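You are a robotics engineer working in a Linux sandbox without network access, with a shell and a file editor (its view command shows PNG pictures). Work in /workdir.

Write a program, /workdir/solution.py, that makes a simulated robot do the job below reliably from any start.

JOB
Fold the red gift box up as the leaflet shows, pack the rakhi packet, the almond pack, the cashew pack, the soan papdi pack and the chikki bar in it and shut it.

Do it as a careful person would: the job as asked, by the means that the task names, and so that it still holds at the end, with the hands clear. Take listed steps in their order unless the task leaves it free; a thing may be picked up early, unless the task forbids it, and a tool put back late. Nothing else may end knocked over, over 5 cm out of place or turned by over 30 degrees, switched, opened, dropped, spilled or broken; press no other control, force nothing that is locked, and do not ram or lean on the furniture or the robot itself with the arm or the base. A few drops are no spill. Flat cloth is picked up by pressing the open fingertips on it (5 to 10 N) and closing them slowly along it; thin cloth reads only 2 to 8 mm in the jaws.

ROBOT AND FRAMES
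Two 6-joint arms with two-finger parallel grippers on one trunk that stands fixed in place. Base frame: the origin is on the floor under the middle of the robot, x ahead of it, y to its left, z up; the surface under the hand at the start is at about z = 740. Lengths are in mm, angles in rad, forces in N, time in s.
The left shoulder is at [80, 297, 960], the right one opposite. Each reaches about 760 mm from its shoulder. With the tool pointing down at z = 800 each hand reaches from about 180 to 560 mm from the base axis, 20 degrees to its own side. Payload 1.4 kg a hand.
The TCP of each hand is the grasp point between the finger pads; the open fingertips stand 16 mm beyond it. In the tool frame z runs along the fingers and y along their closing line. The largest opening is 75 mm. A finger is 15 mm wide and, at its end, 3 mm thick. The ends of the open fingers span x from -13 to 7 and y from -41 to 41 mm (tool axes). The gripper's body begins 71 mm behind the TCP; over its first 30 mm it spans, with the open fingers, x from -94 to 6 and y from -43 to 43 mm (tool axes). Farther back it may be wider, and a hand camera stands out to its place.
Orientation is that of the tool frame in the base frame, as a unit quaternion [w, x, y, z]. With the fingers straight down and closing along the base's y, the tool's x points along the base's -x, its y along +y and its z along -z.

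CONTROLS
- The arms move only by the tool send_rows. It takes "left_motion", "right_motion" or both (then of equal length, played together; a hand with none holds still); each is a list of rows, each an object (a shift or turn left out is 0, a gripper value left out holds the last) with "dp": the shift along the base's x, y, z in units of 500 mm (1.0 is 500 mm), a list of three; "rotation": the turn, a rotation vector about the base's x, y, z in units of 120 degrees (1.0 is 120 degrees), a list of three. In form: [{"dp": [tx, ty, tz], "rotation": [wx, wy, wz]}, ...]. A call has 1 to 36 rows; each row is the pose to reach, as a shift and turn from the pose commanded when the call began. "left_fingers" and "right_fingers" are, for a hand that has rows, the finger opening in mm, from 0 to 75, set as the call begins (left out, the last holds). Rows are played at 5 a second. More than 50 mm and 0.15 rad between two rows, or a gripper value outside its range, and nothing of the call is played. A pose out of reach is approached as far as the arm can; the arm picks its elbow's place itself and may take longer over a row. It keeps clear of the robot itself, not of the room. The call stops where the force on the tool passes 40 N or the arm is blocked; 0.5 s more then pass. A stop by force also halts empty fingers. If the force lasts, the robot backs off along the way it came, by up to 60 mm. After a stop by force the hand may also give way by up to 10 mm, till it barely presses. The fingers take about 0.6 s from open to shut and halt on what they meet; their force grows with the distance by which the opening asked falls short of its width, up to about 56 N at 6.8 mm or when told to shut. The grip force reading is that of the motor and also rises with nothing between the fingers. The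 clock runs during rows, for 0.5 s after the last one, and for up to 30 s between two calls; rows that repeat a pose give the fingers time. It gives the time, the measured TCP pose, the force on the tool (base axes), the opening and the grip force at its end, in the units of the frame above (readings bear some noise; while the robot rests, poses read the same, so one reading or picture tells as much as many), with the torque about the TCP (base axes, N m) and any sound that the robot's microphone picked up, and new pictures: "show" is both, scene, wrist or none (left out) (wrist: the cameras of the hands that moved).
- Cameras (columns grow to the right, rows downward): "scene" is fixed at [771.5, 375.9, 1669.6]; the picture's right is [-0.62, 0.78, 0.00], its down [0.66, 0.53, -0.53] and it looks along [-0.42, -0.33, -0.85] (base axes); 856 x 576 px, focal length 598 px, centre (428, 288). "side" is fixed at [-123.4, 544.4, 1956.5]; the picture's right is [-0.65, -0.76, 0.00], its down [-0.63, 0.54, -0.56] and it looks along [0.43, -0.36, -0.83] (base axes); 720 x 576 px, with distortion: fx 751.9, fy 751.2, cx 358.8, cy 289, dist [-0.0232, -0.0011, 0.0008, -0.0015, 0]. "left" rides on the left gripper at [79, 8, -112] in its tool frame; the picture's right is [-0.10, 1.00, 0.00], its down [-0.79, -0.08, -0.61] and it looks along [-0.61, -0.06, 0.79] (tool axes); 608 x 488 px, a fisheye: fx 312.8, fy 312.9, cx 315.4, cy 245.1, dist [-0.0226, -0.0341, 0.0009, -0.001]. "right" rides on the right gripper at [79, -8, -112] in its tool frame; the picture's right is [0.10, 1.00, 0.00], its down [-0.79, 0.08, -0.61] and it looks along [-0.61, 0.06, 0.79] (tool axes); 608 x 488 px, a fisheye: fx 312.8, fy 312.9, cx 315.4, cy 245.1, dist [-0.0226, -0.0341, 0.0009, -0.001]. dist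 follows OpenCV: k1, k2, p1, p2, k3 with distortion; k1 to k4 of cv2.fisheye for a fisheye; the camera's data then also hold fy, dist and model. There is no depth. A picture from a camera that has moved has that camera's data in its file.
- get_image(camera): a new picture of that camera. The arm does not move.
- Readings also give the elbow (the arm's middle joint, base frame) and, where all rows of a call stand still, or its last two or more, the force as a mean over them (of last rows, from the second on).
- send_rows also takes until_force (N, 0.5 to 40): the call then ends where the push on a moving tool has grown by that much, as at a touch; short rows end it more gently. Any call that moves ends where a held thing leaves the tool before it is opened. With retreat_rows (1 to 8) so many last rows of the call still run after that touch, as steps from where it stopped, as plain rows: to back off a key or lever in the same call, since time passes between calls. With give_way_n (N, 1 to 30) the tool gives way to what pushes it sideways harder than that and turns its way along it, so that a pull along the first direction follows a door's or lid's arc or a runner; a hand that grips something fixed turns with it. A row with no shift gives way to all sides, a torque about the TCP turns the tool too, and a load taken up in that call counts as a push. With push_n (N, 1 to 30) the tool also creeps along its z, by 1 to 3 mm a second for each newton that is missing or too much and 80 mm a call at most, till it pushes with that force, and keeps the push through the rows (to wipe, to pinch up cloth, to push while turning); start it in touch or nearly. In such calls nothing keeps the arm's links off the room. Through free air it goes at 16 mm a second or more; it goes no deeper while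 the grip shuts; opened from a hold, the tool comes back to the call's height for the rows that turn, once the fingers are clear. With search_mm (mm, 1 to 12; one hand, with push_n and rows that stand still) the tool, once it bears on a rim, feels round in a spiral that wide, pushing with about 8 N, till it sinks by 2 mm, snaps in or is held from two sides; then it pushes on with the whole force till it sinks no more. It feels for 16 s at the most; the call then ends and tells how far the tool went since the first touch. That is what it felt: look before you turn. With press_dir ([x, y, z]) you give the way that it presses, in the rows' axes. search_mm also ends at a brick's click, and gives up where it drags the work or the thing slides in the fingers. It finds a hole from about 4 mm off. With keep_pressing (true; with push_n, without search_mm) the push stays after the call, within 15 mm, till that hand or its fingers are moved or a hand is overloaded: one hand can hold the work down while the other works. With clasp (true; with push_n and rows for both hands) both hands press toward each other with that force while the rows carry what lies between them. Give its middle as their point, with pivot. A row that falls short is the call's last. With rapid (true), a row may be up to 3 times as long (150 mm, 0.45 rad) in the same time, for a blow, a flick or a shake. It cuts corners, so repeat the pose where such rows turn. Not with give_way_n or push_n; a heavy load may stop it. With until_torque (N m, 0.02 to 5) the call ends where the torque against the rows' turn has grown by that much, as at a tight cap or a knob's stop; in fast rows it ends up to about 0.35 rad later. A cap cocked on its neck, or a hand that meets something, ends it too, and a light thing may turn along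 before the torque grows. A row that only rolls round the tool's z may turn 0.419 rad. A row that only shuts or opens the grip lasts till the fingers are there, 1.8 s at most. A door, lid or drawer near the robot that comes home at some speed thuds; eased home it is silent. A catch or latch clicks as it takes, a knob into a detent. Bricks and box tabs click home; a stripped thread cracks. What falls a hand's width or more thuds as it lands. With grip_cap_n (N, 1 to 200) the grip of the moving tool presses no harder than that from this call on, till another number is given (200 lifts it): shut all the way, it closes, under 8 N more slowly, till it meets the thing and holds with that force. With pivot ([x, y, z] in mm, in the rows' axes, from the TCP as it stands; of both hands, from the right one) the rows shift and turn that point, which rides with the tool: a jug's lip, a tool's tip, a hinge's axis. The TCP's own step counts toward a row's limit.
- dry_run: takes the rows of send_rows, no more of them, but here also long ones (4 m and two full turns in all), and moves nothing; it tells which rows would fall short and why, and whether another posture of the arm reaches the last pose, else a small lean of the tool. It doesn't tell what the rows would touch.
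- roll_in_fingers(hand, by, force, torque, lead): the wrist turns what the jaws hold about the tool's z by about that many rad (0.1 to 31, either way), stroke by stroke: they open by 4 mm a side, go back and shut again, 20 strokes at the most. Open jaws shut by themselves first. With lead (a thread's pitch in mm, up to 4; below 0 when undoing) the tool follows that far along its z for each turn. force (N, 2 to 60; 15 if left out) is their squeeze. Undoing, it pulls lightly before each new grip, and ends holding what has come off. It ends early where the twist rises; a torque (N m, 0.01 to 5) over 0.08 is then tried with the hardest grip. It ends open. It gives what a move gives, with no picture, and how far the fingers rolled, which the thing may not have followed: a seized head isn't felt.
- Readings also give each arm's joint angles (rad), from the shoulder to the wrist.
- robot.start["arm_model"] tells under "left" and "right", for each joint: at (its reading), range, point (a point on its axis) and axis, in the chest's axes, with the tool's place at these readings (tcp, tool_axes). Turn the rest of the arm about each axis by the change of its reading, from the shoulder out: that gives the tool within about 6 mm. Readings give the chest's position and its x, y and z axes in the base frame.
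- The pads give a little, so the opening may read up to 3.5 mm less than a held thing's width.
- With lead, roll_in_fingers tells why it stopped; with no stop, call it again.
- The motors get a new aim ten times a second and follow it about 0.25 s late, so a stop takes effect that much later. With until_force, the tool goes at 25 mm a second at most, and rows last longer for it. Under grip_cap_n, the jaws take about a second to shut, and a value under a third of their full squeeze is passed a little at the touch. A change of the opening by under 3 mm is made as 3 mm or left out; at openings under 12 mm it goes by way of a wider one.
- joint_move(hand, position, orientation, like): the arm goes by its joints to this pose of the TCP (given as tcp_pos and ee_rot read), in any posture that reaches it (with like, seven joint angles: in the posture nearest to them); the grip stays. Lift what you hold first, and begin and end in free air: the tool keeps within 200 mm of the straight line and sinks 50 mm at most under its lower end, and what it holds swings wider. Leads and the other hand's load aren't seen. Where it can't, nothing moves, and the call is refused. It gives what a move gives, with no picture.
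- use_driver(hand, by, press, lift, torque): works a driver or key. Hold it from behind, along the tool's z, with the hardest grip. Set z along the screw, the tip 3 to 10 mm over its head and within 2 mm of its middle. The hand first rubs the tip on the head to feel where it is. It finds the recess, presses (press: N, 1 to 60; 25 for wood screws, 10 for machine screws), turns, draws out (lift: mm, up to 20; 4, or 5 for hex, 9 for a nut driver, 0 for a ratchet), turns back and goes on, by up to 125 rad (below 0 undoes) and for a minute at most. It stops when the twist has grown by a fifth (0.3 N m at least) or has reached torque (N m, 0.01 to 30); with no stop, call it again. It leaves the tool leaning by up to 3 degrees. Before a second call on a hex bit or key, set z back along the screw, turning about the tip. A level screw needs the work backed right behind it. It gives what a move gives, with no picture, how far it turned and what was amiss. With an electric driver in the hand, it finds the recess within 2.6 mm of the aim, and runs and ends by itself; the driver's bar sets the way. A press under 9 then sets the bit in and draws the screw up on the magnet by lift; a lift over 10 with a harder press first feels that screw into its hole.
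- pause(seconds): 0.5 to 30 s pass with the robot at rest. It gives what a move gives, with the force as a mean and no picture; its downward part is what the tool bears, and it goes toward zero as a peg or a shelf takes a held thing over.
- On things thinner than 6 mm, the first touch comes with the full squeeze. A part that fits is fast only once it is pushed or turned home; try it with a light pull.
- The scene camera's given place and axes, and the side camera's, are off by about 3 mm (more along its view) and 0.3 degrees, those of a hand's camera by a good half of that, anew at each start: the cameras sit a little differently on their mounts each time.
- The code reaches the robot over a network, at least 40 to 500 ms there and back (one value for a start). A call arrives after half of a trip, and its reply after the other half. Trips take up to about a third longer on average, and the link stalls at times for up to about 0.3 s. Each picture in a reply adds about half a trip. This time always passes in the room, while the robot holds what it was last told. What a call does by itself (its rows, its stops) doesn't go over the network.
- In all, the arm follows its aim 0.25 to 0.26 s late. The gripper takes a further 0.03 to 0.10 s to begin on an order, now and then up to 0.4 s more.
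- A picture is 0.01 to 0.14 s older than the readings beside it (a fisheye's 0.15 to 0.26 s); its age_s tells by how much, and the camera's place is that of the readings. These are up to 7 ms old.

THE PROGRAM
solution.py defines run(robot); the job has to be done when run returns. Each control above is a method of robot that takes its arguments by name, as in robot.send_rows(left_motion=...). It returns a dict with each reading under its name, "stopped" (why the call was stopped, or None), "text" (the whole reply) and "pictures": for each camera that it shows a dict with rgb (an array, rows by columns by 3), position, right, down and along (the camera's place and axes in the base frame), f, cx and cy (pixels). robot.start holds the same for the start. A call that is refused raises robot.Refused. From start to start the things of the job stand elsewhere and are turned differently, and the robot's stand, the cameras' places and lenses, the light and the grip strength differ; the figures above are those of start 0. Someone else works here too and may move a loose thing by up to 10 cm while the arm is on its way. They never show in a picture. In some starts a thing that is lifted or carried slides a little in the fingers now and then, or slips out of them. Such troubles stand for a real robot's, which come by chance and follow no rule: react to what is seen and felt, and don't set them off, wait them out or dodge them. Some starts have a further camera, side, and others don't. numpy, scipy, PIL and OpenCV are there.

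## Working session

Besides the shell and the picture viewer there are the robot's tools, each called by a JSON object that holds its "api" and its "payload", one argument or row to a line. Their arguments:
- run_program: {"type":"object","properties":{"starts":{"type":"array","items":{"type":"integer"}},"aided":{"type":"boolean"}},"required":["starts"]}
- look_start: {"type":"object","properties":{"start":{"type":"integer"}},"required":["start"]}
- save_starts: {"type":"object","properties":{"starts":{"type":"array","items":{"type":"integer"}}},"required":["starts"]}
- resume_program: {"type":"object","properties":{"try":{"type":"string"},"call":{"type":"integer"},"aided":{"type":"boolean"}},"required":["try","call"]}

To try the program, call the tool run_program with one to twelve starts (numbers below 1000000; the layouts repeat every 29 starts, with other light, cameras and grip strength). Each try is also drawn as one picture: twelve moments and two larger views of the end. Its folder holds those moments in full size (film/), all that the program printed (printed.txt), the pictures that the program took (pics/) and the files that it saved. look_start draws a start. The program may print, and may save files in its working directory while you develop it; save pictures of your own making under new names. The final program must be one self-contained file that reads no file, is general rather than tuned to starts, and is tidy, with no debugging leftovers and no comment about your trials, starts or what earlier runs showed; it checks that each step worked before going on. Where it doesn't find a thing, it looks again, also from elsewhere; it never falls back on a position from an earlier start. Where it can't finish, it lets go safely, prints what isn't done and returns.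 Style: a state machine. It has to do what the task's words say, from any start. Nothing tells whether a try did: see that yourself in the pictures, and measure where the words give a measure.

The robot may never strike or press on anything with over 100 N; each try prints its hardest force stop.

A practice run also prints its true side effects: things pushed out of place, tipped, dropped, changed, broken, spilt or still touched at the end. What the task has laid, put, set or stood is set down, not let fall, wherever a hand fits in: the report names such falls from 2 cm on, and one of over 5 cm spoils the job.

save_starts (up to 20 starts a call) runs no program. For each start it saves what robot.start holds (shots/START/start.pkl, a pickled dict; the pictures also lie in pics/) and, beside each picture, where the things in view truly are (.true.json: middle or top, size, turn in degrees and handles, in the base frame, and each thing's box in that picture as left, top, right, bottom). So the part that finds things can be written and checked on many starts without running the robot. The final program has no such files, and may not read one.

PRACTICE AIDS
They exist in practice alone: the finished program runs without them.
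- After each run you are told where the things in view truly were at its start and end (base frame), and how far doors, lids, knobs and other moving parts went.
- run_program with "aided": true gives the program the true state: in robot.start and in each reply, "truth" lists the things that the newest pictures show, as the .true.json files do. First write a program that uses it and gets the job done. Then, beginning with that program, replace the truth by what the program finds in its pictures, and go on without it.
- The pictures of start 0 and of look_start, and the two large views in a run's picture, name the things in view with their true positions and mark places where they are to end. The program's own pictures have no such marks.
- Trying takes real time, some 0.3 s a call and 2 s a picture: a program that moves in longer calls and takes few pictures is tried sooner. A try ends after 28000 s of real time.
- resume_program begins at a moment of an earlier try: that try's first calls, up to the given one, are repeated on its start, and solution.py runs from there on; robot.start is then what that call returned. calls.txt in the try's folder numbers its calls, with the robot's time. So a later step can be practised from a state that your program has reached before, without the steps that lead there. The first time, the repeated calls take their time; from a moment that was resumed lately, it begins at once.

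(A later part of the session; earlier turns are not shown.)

View /tmp/g0.png

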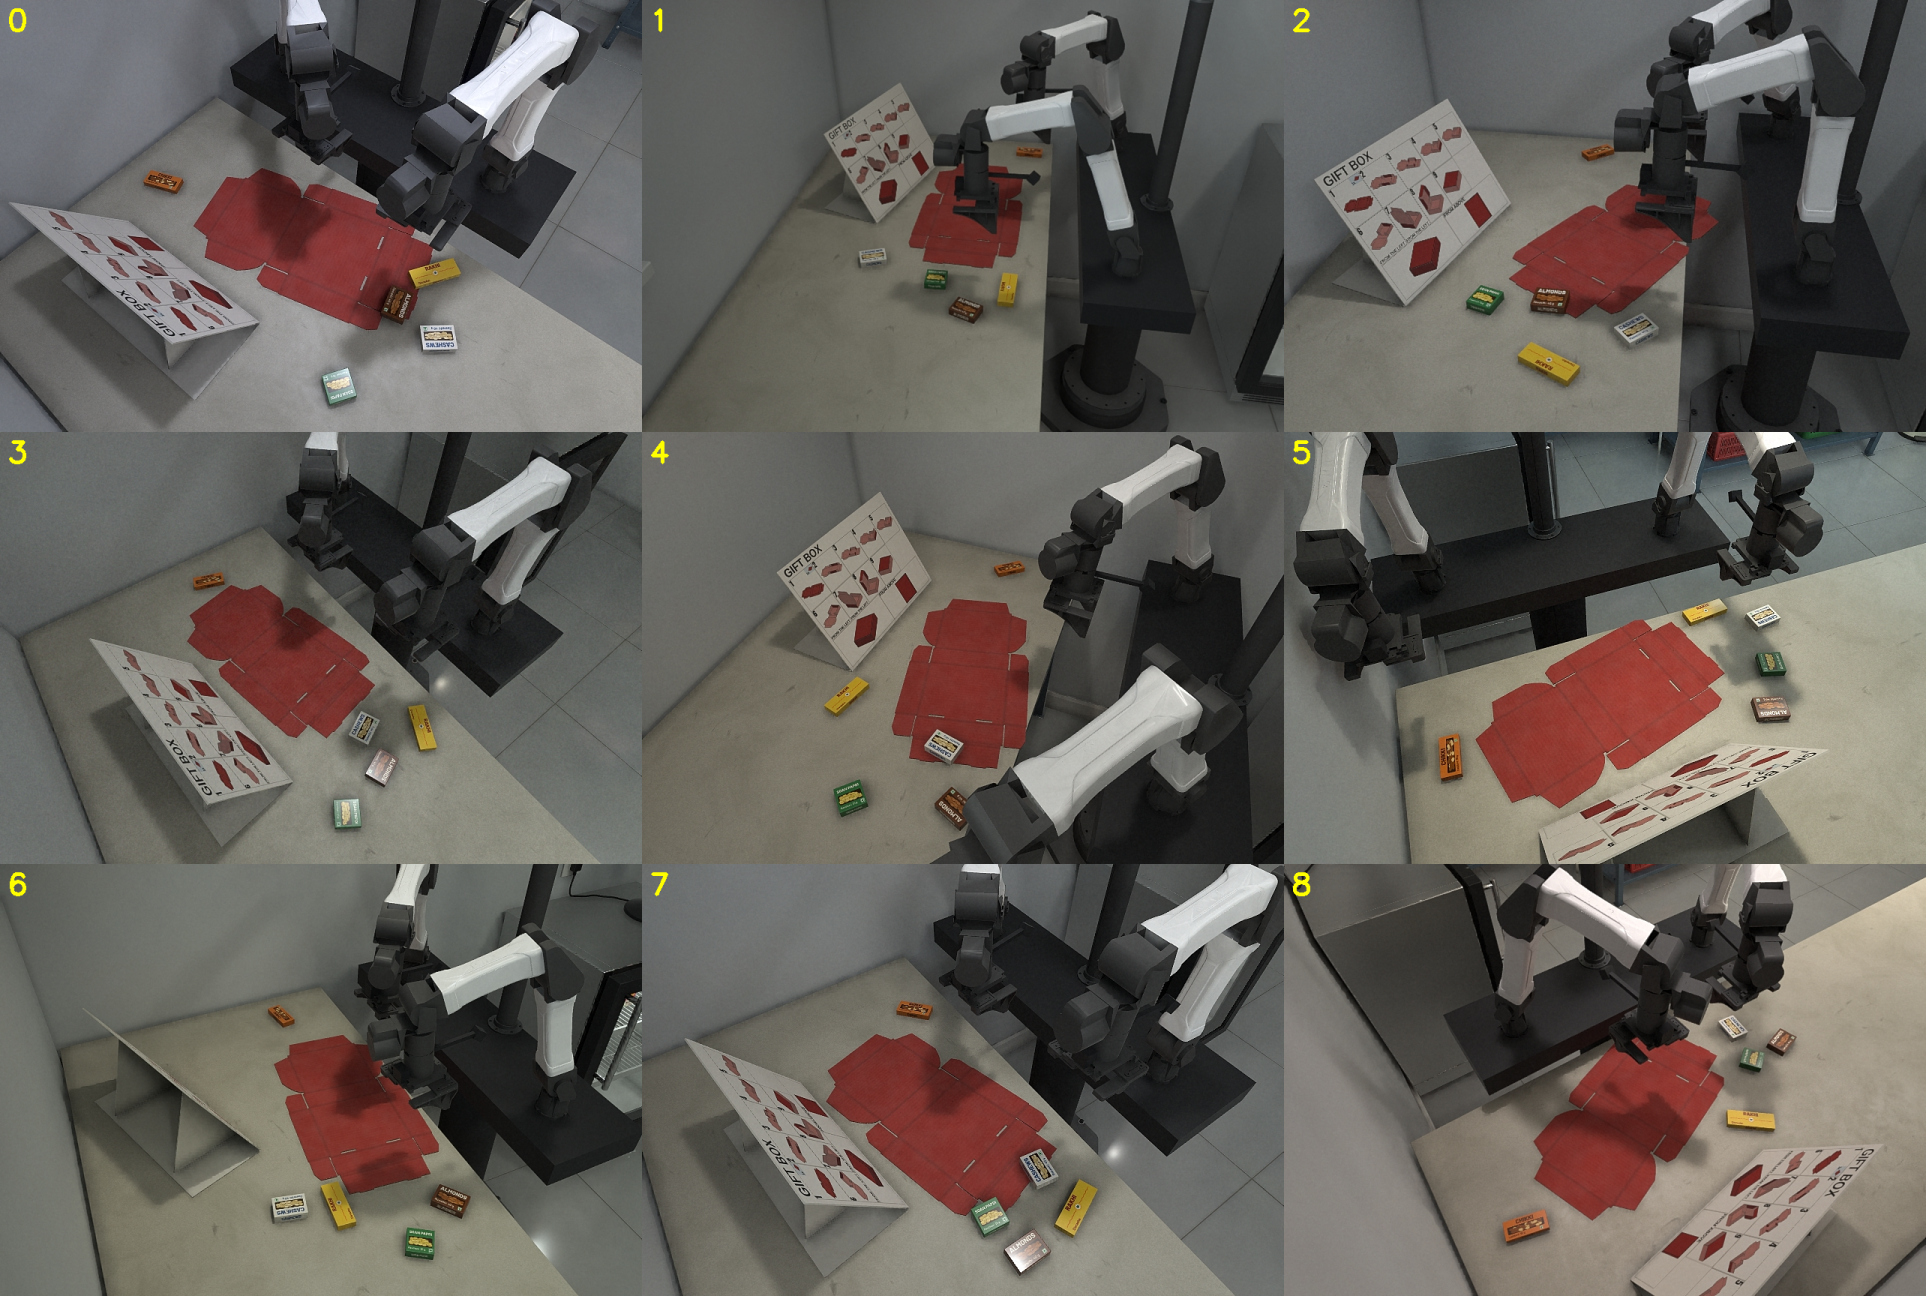

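View /tmp/g1.png

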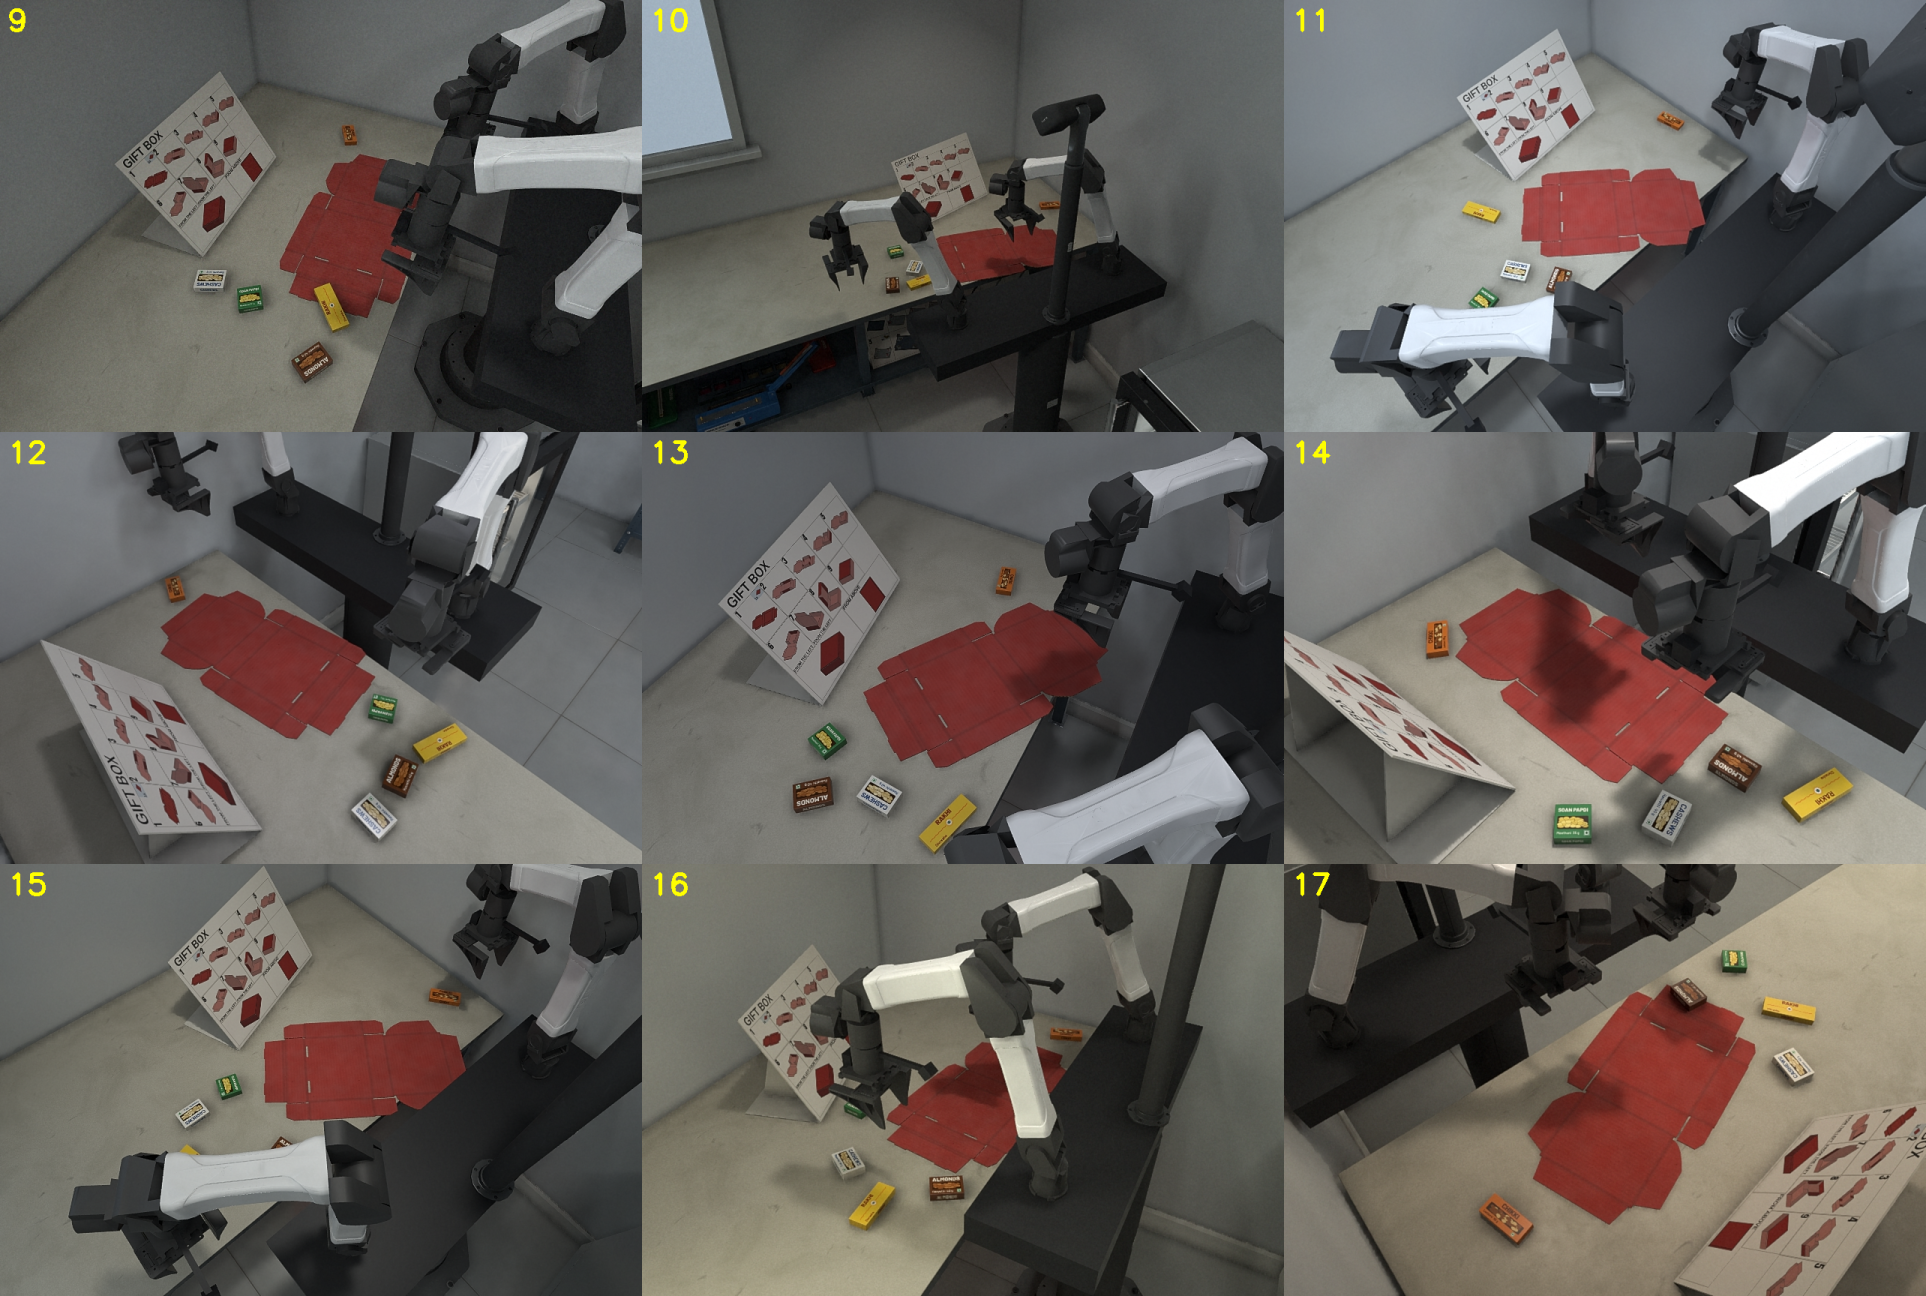

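View /tmp/g2.png

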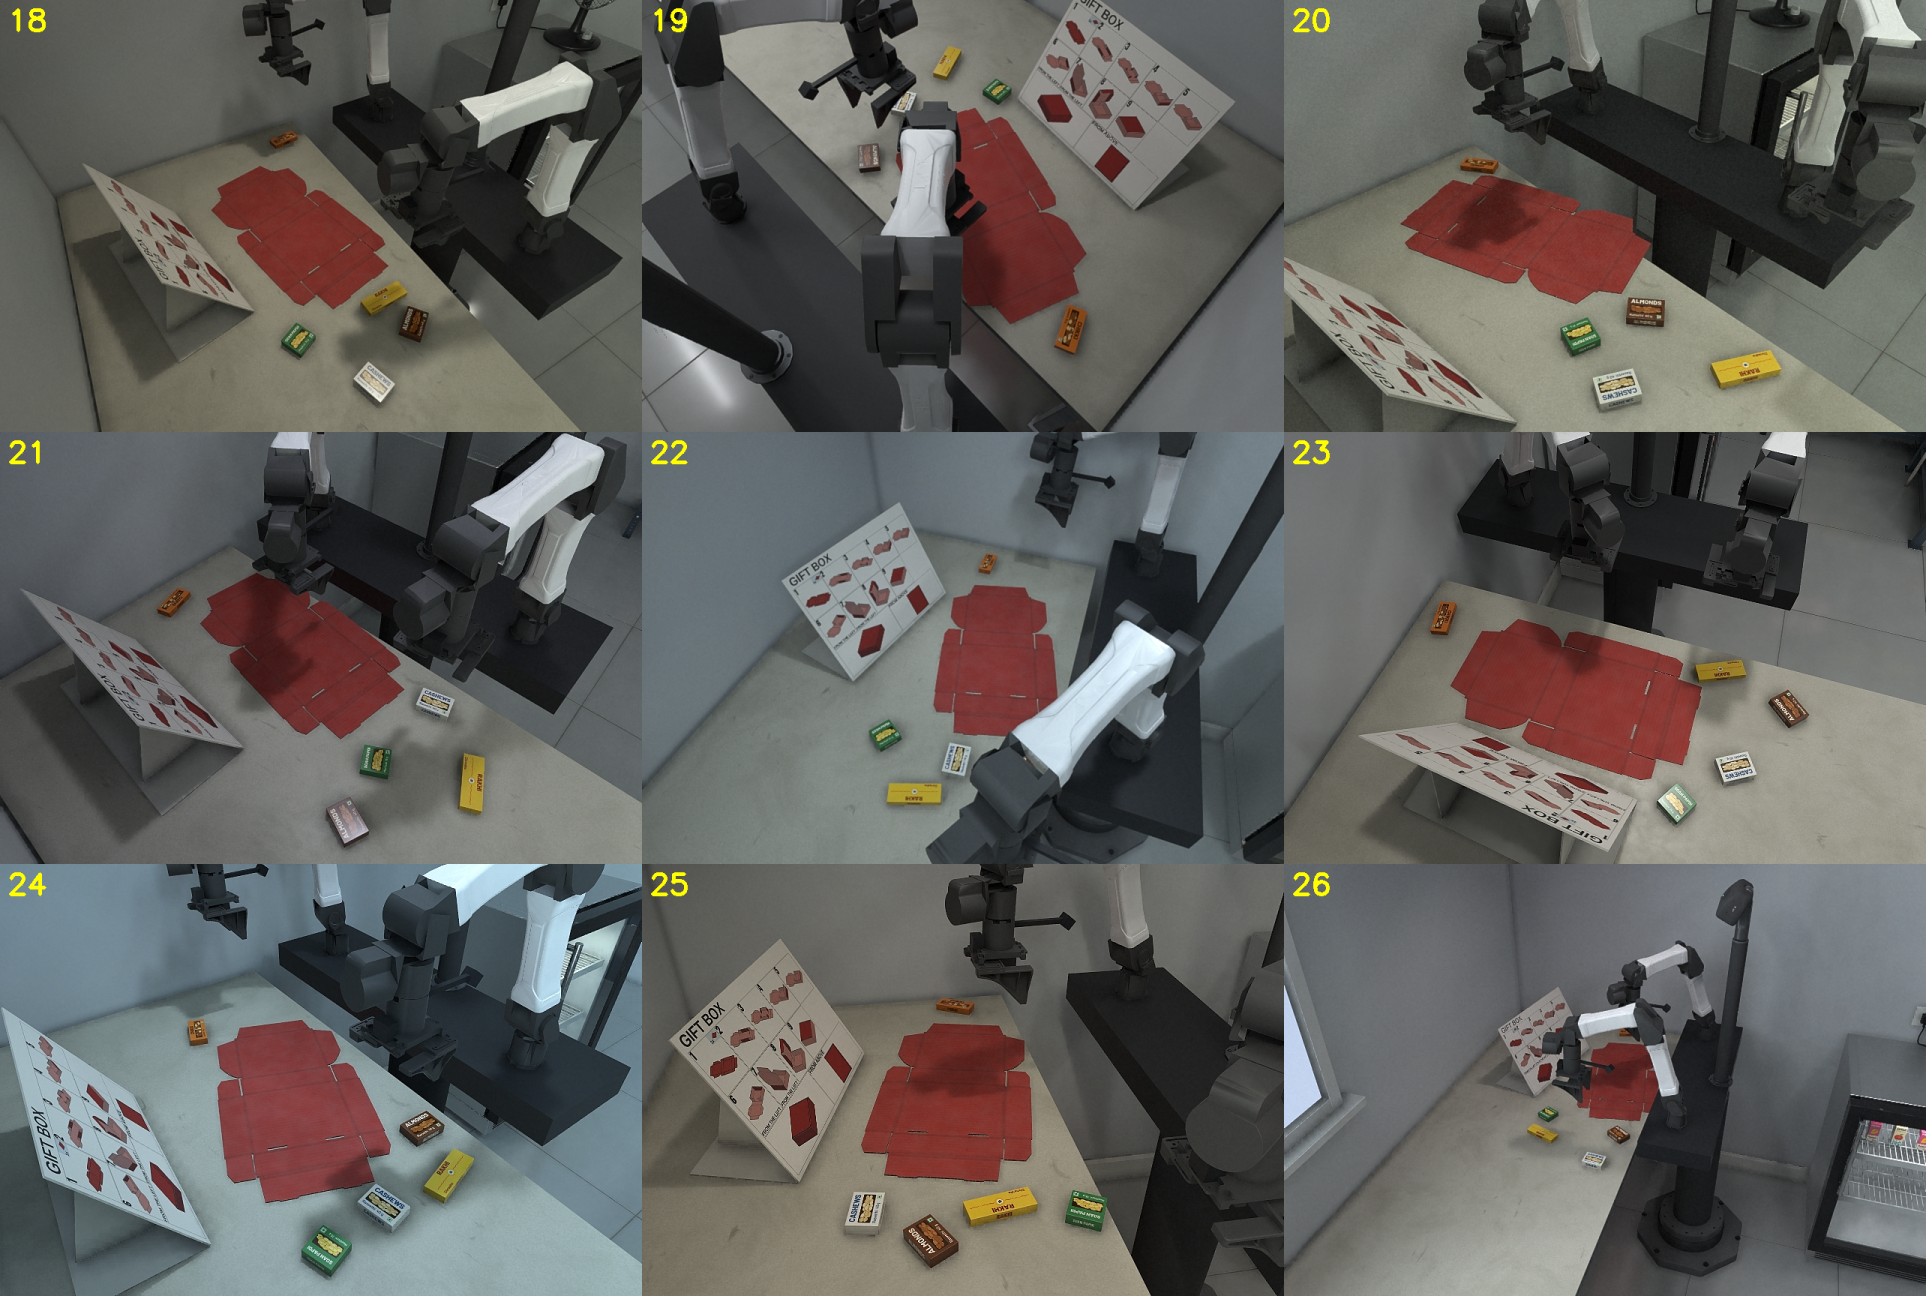

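```bash
cd /workdir; python3 - <<'E'
import pickle,json, numpy as np, cv2
from PIL import Image
ims=[]
for s in range(29):
    d=pickle.load(open(f'shots/{s}/start.pkl','rb'))
    im=d['pictures']['side']['rgb'].copy()
    cv2.putText(im,str(s),(10,40),0,1.3,(255,255,0),3)
    ims.append(cv2.resize(im,(360,288),interpolation=cv2.INTER_AREA))
    print(s,d['pictures']['side']['position'],d['pictures']['side']['f'])
ims+= [np.zeros_like(ims[0])]*7
g=np.vstack([np.hstack(ims[r*5:r*5+5]) for r in range(6)])
Image.fromarray(g).save(f'/tmp/g0.png')
allth={}
for s in range(29):
    for c in ['scene','left','right','side']:
        t=json.load(open(f'shots/{s}/pics/000_{c}.true.json'))
        th={x['name']:x for x in t['things']}
        if 'red gift box' not in th: continue
        b=th['red gift box']; a=np.radians(b['yaw']); R=np.array([[np.cos(a),-np.sin(a),0],[np.sin(a),np.cos(a),0],[0,0,1]])
        o=np.array(b['centre']); o[2]=740
        for n,x in th.items():
            if 'pivot' in x:
                allth.setdefault(n,[]).append(np.r_[R.T@(np.array(x['centre'])-o),R.T@(np.array(x['pivot'])-o),R.T@np.array(x['axis']),R.T@(np.array(x.get('handles',[o])[0])-o),x['now'],x['shut_open']])
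np.set_printoptions(precision=1,suppress=True,linewidth=200)
for n,v in allth.items():
    print(n,len(v),np.mean(v,0))
E
```

```text
0 [-123.4  544.4 1956.5] 751.9
1 [ 661.9  752.2 1388.4] 558.8
2 [ 213.8 1983.5 2011.8] 751.9
3 [-978.5 1996.6 2275.3] 751.9
4 [  34.3 1344.4 2077.1] 751.9
5 [ 194.3 -131.7 1804. ] 634.3
6 [ 206.3  -77.6 1901.4] 578.4
7 [-287.7 1138.9 2010.6] 751.9
8 [ -27.6 -298.2 2138.6] 751.9
9 [ 629.5 1474.8 1909.5] 751.9
10 [-507.   553.  1683.8] 751.9
11 [ 721.5  820.3 1455.1] 567.4
12 [ 189.3 -177.2 1813.8] 494.6
13 [ 861.4 1331.1 2066.1] 751.9
14 [ 179.7 -203.  1795. ] 589.3
15 [ 915.9  533.  1661.2] 539.6
16 [ 148.2 -317.2 1885.5] 439.8
17 [-222.   917.5 2229.6] 751.9
18 [ 240.5 -130.5 1925.8] 617.3
19 [ 841.8 -367.  1664.6] 579.7
20 [ 104.6  -26.5 2241.7] 742.0
21 [ 151.4 -141.7 1858.7] 559.6
22 [  75.8 1325.9 2131.3] 751.9
23 [ 152.5  900.2 1859.5] 660.6
24 [ 212.3  778.8 1345.3] 618.8
25 [ 186.8 1208.9 2116.1] 751.9
26 [ 762.3  771.5 1453.8] 583.8
27 [ 475.1 1462.  1975.6] 751.9
28 [ 127.7 -179.4 1817.1] 508.4
red gift box right back ear 108 [127.9 112.6   1.1 128.8  83.3   1.1   1.    0.    0.  123.7 135.2   1.1   0.   90.    0. ]
red gift box right side 92 [128.2  -0.2   1.2 101.5  -0.1   1.1  -0.   -1.    0.    0.    0.    0.    0.   90.    0. ]
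red gift box inner wall 84 [   0.1 -172.7    1.1    0.  -146.4    1.1   -1.     0.     0.     0.  -190.8    1.1    0.    90.     0. ]
red gift box wall top 88 [   0.  -143.2    1.1   -0.  -139.6    1.1   -1.    -0.     0.     0.     0.     0.     0.    90.     0. ]
red gift box front wall 100 [  -0.  -113.4    1.2    0.1  -86.7    1.3   -1.    -0.     0.     0.     0.     0.     0.    90.     0. ]
red gift box back wall 96 [  0.2 113.2   1.1   0.1  86.6   1.1   1.   -0.    0.    0.    0.    0.   -0.   90.    0. ]
red gift box right lid wing 96 [117.7 224.7   1.2  97.1 221.4   1.   -0.   -1.    0.  134.  237.1   1.2   0.   90.    0. ]
red gift box right front ear 96 [ 127.9 -112.4    1.3  128.7  -83.2    1.2   -1.    -0.     0.   123.7 -135.2    1.3    0.    90.     0. ]
red gift box lid 96 [ -0.  221.2   1.1   0.  139.5   1.    1.   -0.    0.    0.    0.    0.    0.   90.    0. ]
red gift box left front ear 36 [-127.7 -113.2    1.3 -128.4  -83.5    1.3   -1.    -0.     0.  -116.8 -135.7    1.3    0.    90.     0. ]
red gift box lid flap 52 [ -0.6 324.7   1.2  -0.5 302.5   1.2   1.    0.    0.   -0.6 339.6   1.1   0.   90.    0. ]
red gift box left lid wing 28 [-117.6  224.6    1.3  -97.2  221.4    1.3    0.     1.     0.  -134.3  237.     1.3    0.    90.     0. ]
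red gift box left side 20 [-128.3   -0.5    1.2 -101.5   -0.4    1.2   -0.     1.     0.     0.     0.     0.     0.    90.     0. ]
red gift box left back ear 28 [-128.1  112.5    1.3 -128.6   83.     1.3    1.    -0.     0.  -117.5  135.2    1.3    0.    90.     0. ]
```

View /tmp/g0.png

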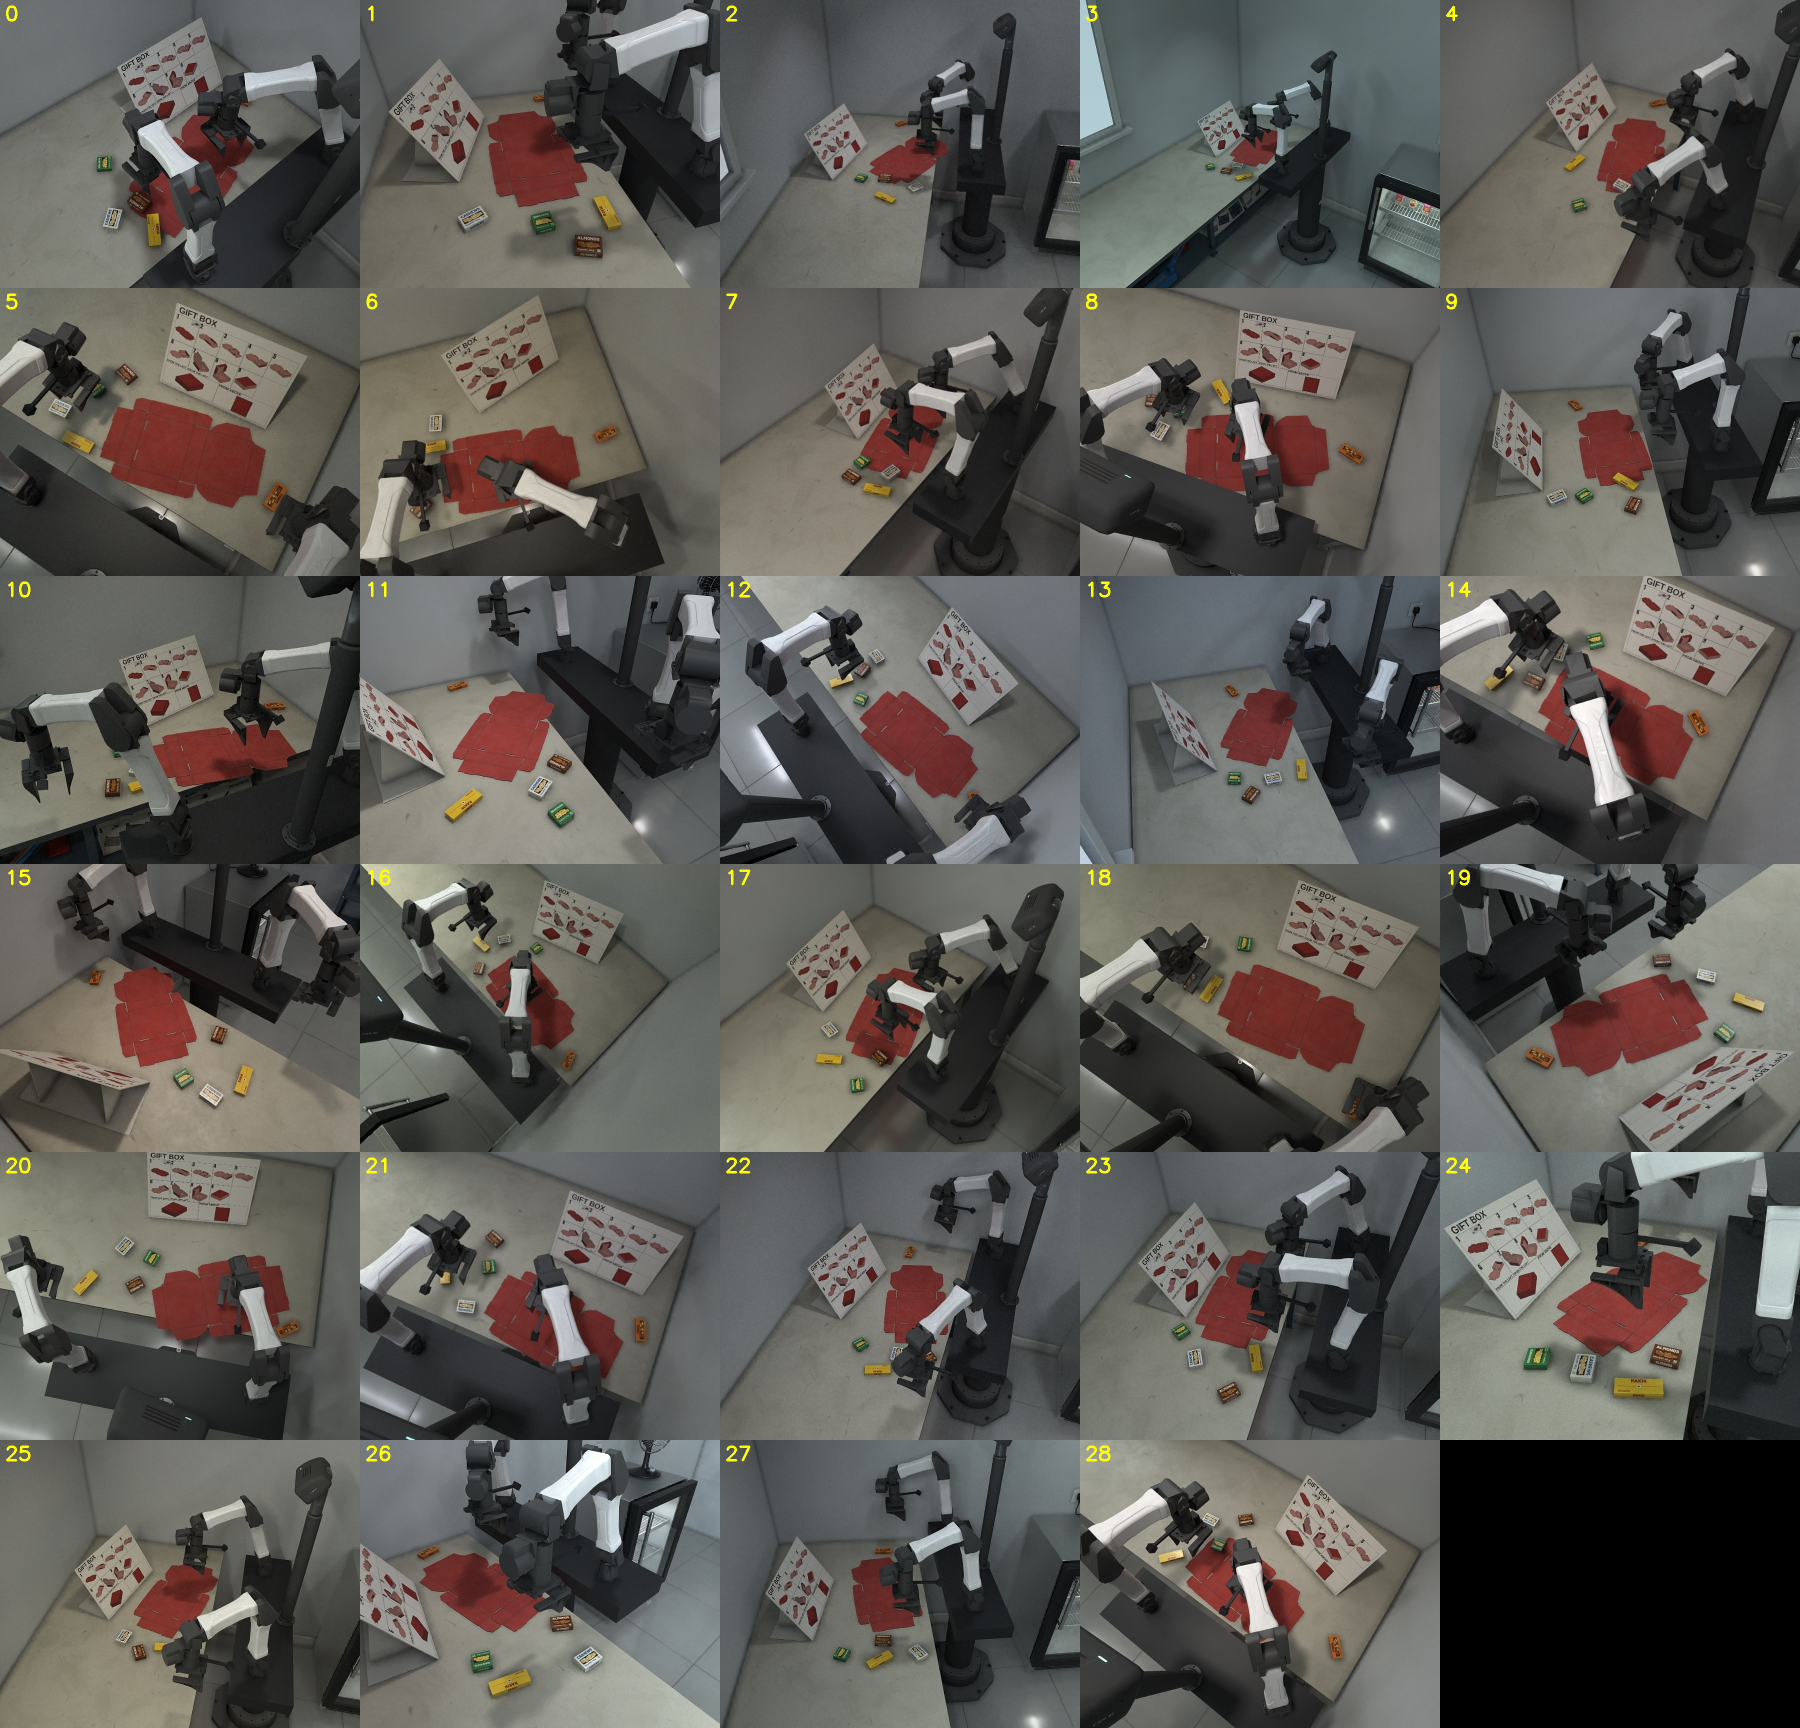

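```bash
mkdir -p /workdir/dev; cd /workdir; cat > dev/geo.py <<'E'
import numpy as np, cv2
from scipy.spatial.transform import Rotation as Rot
def project(cam,P):
    P=np.atleast_2d(P)-np.asarray(cam['position'])
    M=np.array([cam['right'],cam['down'],cam['along']]); q=P@M.T
    fx=cam['f']; fy=cam.get('fy',fx); m=cam.get('model')
    if m=='fisheye':
        r=np.hypot(q[:,0],q[:,1])+1e-9; t=np.arctan2(r,q[:,2]); k=cam['dist']
        d=t*(1+k[0]*t**2+k[1]*t**4+k[2]*t**6+k[3]*t**8)
        x,y=q[:,0]/r*d,q[:,1]/r*d
    else:
        x,y=q[:,0]/q[:,2],q[:,1]/q[:,2]
        if m:
            k1,k2,p1,p2,k3=cam['dist']; r2=x*x+y*y; s=1+k1*r2+k2*r2**2+k3*r2**3
            x,y=x*s+2*p1*x*y+p2*(r2+2*x*x),y*s+p1*(r2+2*y*y)+2*p2*x*y
    return np.c_[fx*x+cam['cx'],fy*y+cam['cy']]
def rays(cam,uv):
    uv=np.atleast_2d(uv).astype(float); fx=cam['f']; fy=cam.get('fy',fx); m=cam.get('model')
    x=(uv[:,0]-cam['cx'])/fx; y=(uv[:,1]-cam['cy'])/fy
    if m=='fisheye':
        d=np.hypot(x,y)+1e-9; t=d.copy(); k=cam['dist']
        for _ in range(20): t=d/(1+k[0]*t**2+k[1]*t**4+k[2]*t**6+k[3]*t**8)
        q=np.c_[x/d*np.sin(t),y/d*np.sin(t),np.cos(t)]
    else:
        if m:
            p=cv2.undistortPoints(np.c_[x,y].reshape(-1,1,2),np.eye(3),np.asarray(cam['dist'],float)).reshape(-1,2); x,y=p.T
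        q=np.c_[x,y,np.ones_like(x)]; q/=np.linalg.norm(q,axis=1)[:,None]
    return q@np.array([cam['right'],cam['down'],cam['along']])
def hit(cam,uv,z=740):
    d=rays(cam,uv); p=np.asarray(cam['position']); return p+d*((z-p[2])/d[:,2])[:,None]
def tri(obs):
    A=np.zeros((3,3)); b=np.zeros(3)
    for cam,uv in obs:
        d=rays(cam,uv)[0]; M=np.eye(3)-np.outer(d,d); A+=M; b+=M@np.asarray(cam['position'])
    return np.linalg.solve(A,b)
E
python3 - <<'E'
import sys; sys.path.insert(0,'dev')
from geo import *
import pickle
d=pickle.load(open('shots/0/start.pkl','rb'))['pictures']
print(tri([(d['scene'],(12,270)),(d['side'],(404,35))]))
print(tri([(d['scene'],(221,456)),(d['side'],(234,134))]))
print(hit(d['scene'],[(346,431),(259,532),(82,371),(289,129),(856,490),(0,376)]))
print(hit(d['side'],[(442,180),(290,270)]))
E
```

```text
[ 769.20013424 -332.62917503 1006.40647791]
[ 762.30282825   78.63337474 1004.95509907]
[[ 607.45766866   78.41846181  740.        ]
 [ 798.16234032   81.80531914  740.        ]
 [ 807.95968385 -340.7400723   740.        ]
 [ 182.56360445 -482.9573825   740.        ]
 [ 194.78082839  744.80307021  740.        ]
 [ 899.01408339 -440.63282758  740.        ]]
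[[ 600.81109309 -307.0485636   740.        ]
 [ 623.4613244    89.08327589  740.        ]]
```

```bash
cd /workdir; cat > solution.py <<'E'
import numpy as np, pickle
from scipy.spatial.transform import Rotation as Rot
DOWN=Rot.from_matrix([[-1,0,0],[0,1,0],[0,0,-1]])
def q2R(q): return Rot.from_quat([q[1],q[2],q[3],q[0]])
def run(robot):
    s=robot.start
    cmd={h:[np.array(s[h+'_tcp_pos']),q2R(s[h+'_ee_rot'])] for h in('left','right')}
    def move(h,p,R,**kw):
        p0,R0=cmd[h]; d=np.array(p)-p0; rv=(R*R0.inv()).as_rotvec()
        n=max(2,int(np.ceil(max(np.linalg.norm(d)/30,np.linalg.norm(rv)/0.12))))
        rows=[{'dp':list(d*(i+1)/n/500),'rotation':list(rv*(i+1)/n/np.radians(120))} for i in range(n)]
        rows+=[rows[-1]]*2
        r=robot.send_rows(**{h+'_motion':rows},**kw)
        cmd[h]=[np.array(p,float),R]
        print('CMD',p,R.as_quat()); print(r['text']); print([k for k in r])
        return r
    move('left',[300,450,1000],DOWN)
    T=Rot.from_rotvec([0,-np.radians(50),0])*DOWN
    for y in(-30,-130,-230):
        for x,z in((570,1000),(540,930)):
            move('right',[x,y,z],T,show='wrist')
    move('right',[350,-100,950],DOWN,show='both')
    move('right',[350,-400,1000],DOWN,show='both')
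    print(robot.get_image(camera='side')['text'])
E
```

```text
(no output)
```

{"api": "run_program", "payload": {
  "starts": [0],
  "aided": true
}}

```text
start 0: the program ran to its end; ended at 24 s after 10 calls; force stops 0; side effects: none; picture: runs/003_start0/film.png
truly, at the start (base frame, mm): red gift box middle [366.0, 102.0, 741.0], turned -165.0 degrees; rakhi packet middle [285.0, 304.0, 751.0], turned 147.0 degrees; red gift box inside top [366.0, 101.0, 743.0], turned -165.0 degrees; almond pack middle [398.0, 281.0, 753.0], turned 14.0 degrees; cashew pack middle [406.0, 387.0, 750.0], turned -50.0 degrees; soan papdi pack middle [608.0, 286.0, 750.0], turned -35.0 degrees; chikki bar middle [496.0, -363.0, 748.0], turned 111.0 degrees; red gift box right back ear middle [272.0, -40.0, 741.0], turned to 0.0 degrees (shut 90.0, open 0.0); red gift box right side middle [242.0, 68.0, 742.0], turned to -0.0 degrees (shut 90.0, open 0.0); red gift box inner wall middle [320.0, 269.0, 741.0], turned to 0.0 degrees (shut 90.0, open 0.0); red gift box wall top middle [328.0, 240.0, 741.0], turned to 0.0 degrees (shut 90.0, open 0.0); red gift box front wall middle [336.0, 212.0, 741.0], turned to -0.0 degrees (shut 90.0, open 0.0); red gift box back wall middle [396.0, -7.0, 741.0], turned to -0.0 degrees (shut 90.0, open 0.0); red gift box right lid wing middle [312.0, -145.0, 741.0], turned to 0.0 degrees (shut 90.0, open 0.0); red gift box right front ear middle [213.0, 177.0, 742.0], turned to -0.0 degrees (shut 90.0, open 0.0); red gift box lid middle [424.0, -111.0, 741.0], turned to 0.0 degrees (shut 90.0, open 0.0)
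truly, at the end (base frame, mm): red gift box middle [366.0, 102.0, 741.0], turned -165.0 degrees; rakhi packet middle [285.0, 304.0, 751.0], turned 147.0 degrees; red gift box inside top [366.0, 101.0, 743.0], turned -165.0 degrees; almond pack middle [398.0, 281.0, 753.0], turned 14.0 degrees; cashew pack middle [406.0, 387.0, 750.0], turned -50.0 degrees; soan papdi pack middle [608.0, 286.0, 750.0], turned -35.0 degrees; chikki bar middle [496.0, -363.0, 748.0], turned 111.0 degrees; red gift box inner wall middle [320.0, 269.0, 741.0], turned to 0.0 degrees (shut 90.0, open 0.0); red gift box wall top middle [328.0, 240.0, 741.0], turned to 0.0 degrees (shut 90.0, open 0.0); red gift box lid flap middle [451.0, -211.0, 741.0], turned to 0.0 degrees (shut 90.0, open 0.0); red gift box front wall middle [336.0, 212.0, 741.0], turned to -0.0 degrees (shut 90.0, open 0.0); red gift box left front ear middle [459.0, 245.0, 741.0], turned to -0.0 degrees (shut 90.0, open 0.0); red gift box right lid wing middle [312.0, -145.0, 741.0], turned to 0.0 degrees (shut 90.0, open 0.0); red gift box right front ear middle [213.0, 177.0, 742.0], turned to -0.0 degrees (shut 90.0, open 0.0); red gift box lid middle [424.0, -111.0, 741.0], turned to 0.0 degrees (shut 90.0, open 0.0); red gift box left side middle [489.0, 136.0, 741.0], turned to 0.0 degrees (shut 90.0, open 0.0)
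truly, parts that move: red gift box right back ear turns from 90 (shut) to 0 (open) degrees: 0 at the start, 0 to 0 on the way, 0 at the end; red gift box right side turns from 90 (shut) to 0 (open) degrees: -0 at the start, -0 to -0 on the way, -0 at the end; red gift box inner wall turns from 90 (shut) to 0 (open) degrees: 0 at the start, 0 to 0 on the way, 0 at the end; red gift box wall top turns from 90 (shut) to 0 (open) degrees: 0 at the start, 0 to 0 on the way, 0 at the end; red gift box front wall turns from 90 (shut) to 0 (open) degrees: -0 at the start, -0 to -0 on the way, -0 at the end; red gift box back wall turns from 90 (shut) to 0 (open) degrees: -0 at the start, -0 to -0 on the way, -0 at the end; red gift box right lid wing turns from 90 (shut) to 0 (open) degrees: 0 at the start, 0 to 0 on the way, 0 at the end; red gift box right front ear turns from 90 (shut) to 0 (open) degrees: -0 at the start, -0 to -0 on the way, -0 at the end
er_force: 0.0
left_joint angles: [-0.485, 0.182, 0.0, 1.55, 1.403, 1.576, -0.482]
left_elbow: [120.1, 332.0, 1219.9]
right_tcp_pos: [349.4, -102.5, 951.4]
right_ee_rot: [0.004, 0.002, 1.0, 0.0]
right_contact_force: [-0.8, -1.4, -1.5]
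right_mean force: [-2.2, -1.58, -1.15]
right_ft_torque: [0.0, -0.04, 0.04]
right_gripper_width: 74.9
right_finger_force: 0.1
right_joint angles: [0.536, 0.445, 0.0, 1.393, 1.299, 1.574, 0.539]
right_elbow: [174.9, -232.1, 1198.0]
right joints allow a turn about the tool's z of: [1.571, -2.618]
chest position: [-0.1, -0.1, 960.0]
chest axes: [[1.0, 0.0, 0.0], [0.0, 1.0, 0.0], [0.0, 0.0, 1.0]]
['stopped', 'text', 'time_s', 'left_tcp_pos', 'left_ee_rot', 'left_contact_force', 'left_mean force', 'left_ft_torque', 'left_gripper_width', 'left_finger_force', 'left_joint angles', 'left_elbow', 'right_tcp_pos', 'right_ee_rot', 'right_contact_force', 'right_mean force', 'right_ft_torque', 'right_gripper_width', 'right_finger_force', 'right_joint angles', 'right_elbow', "right joints allow a turn about the tool's z of", 'chest position', 'chest axes', 'truth', 'pictures']
CMD [350, -400, 1000] [0. 1. 0. 0.]
time_s: 22.7
left_tcp_pos: [299.2, 450.3, 999.1]
left_ee_rot: [0.002, -0.003, 1.0, 0.004]
left_contact_force: [-0.7, -1.1, -0.8]
left_mean force: [-0.46, -0.61, -0.16]
left_ft_torque: [0.05, -0.01, 0.02]
left_gripper_width: 74.9
left_finger_force: 0.0
left_joint angles: [-0.485, 0.182, 0.0, 1.55, 1.403, 1.576, -0.482]
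left_elbow: [120.1, 332.0, 1219.9]
right_tcp_pos: [348.6, -400.9, 1000.7]
right_ee_rot: [0.001, 0.001, 1.0, -0.004]
right_contact_force: [-1.2, 0.5, -1.2]
right_mean force: [-2.35, 0.49, -1.24]
right_ft_torque: [-0.06, 0.0, -0.03]
right_gripper_width: 74.9
right_finger_force: 0.1
right_joint angles: [-0.291, 0.291, 0.0, 1.407, 1.44, 1.58, -0.288]
right_elbow: [152.1, -327.0, 1212.9]
right joints allow a turn about the tool's z of: [2.443, -1.745]
chest position: [-0.1, -0.1, 960.0]
chest axes: [[1.0, 0.0, 0.0], [0.0, 1.0, 0.0], [0.0, 0.0, 1.0]]
['stopped', 'text', 'time_s', 'left_tcp_pos', 'left_ee_rot', 'left_contact_force', 'left_mean force', 'left_ft_torque', 'left_gripper_width', 'left_finger_force', 'left_joint angles', 'left_elbow', 'right_tcp_pos', 'right_ee_rot', 'right_contact_force', 'right_mean force', 'right_ft_torque', 'right_gripper_width', 'right_finger_force', 'right_joint angles', 'right_elbow', "right joints allow a turn about the tool's z of", 'chest position', 'chest axes', 'truth', 'pictures']
taken
```

```bash
cd /workdir; ls runs/003_start0 runs/003_start0/*/; cat runs/003_start0/calls.txt | cut -c1-300; python3 - <<'E'
import sys; sys.path.insert(0,'dev')
from geo import *
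import json,glob
from PIL import Image
fs=sorted(glob.glob('runs/003_start0/pics/*right.png'))
ims=[np.array(Image.open(f))[::-1,::-1] for f in fs]
print(fs)
ims+=[ims[0]*0]*3
Image.fromarray(np.vstack([np.hstack(ims[i*3:i*3+3]) for i in range(3)])).save('/tmp/a.png')
E
```

```text
runs/003_start0:
calls.txt
film
film.png
pics
printed.txt
solution.py

runs/003_start0/film/:
00_0s.png
01_0s.png
02_6s.png
03_6s.png
04_12s.png
05_12s.png
06_19s.png
07_19s.png
08_23s.png
09_23s.png
10_24s.png
11_24s.png

runs/003_start0/pics/:
000_left.json
000_left.png
000_right.json
000_right.png
000_scene.json
000_scene.png
000_side.json
000_side.png
002_right.json
002_right.png
004_right.json
004_right.png
005_right.json
005_right.png
006_right.json
006_right.png
008_right.json
008_right.png
009_right.json
009_right.png
010_right.json
010_right.png
010_scene.json
010_scene.png
011_right.json
011_right.png
011_scene.json
011_scene.png
012_side.json
012_side.png
1 2.5 s send_rows
2 5.9 s send_rows
3 7.8 s send_rows
4 10.1 s send_rows
5 12.0 s send_rows
6 14.3 s send_rows
7 16.2 s send_rows
8 19.1 s send_rows
9 22.7 s send_rows
10 23.3 s get_image
['runs/003_start0/pics/000_right.png', 'runs/003_start0/pics/002_right.png', 'runs/003_start0/pics/004_right.png', 'runs/003_start0/pics/005_right.png', 'runs/003_start0/pics/006_right.png', 'runs/003_start0/pics/008_right.png', 'runs/003_start0/pics/009_right.png', 'runs/003_start0/pics/010_right.png', 'runs/003_start0/pics/011_right.png']
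```

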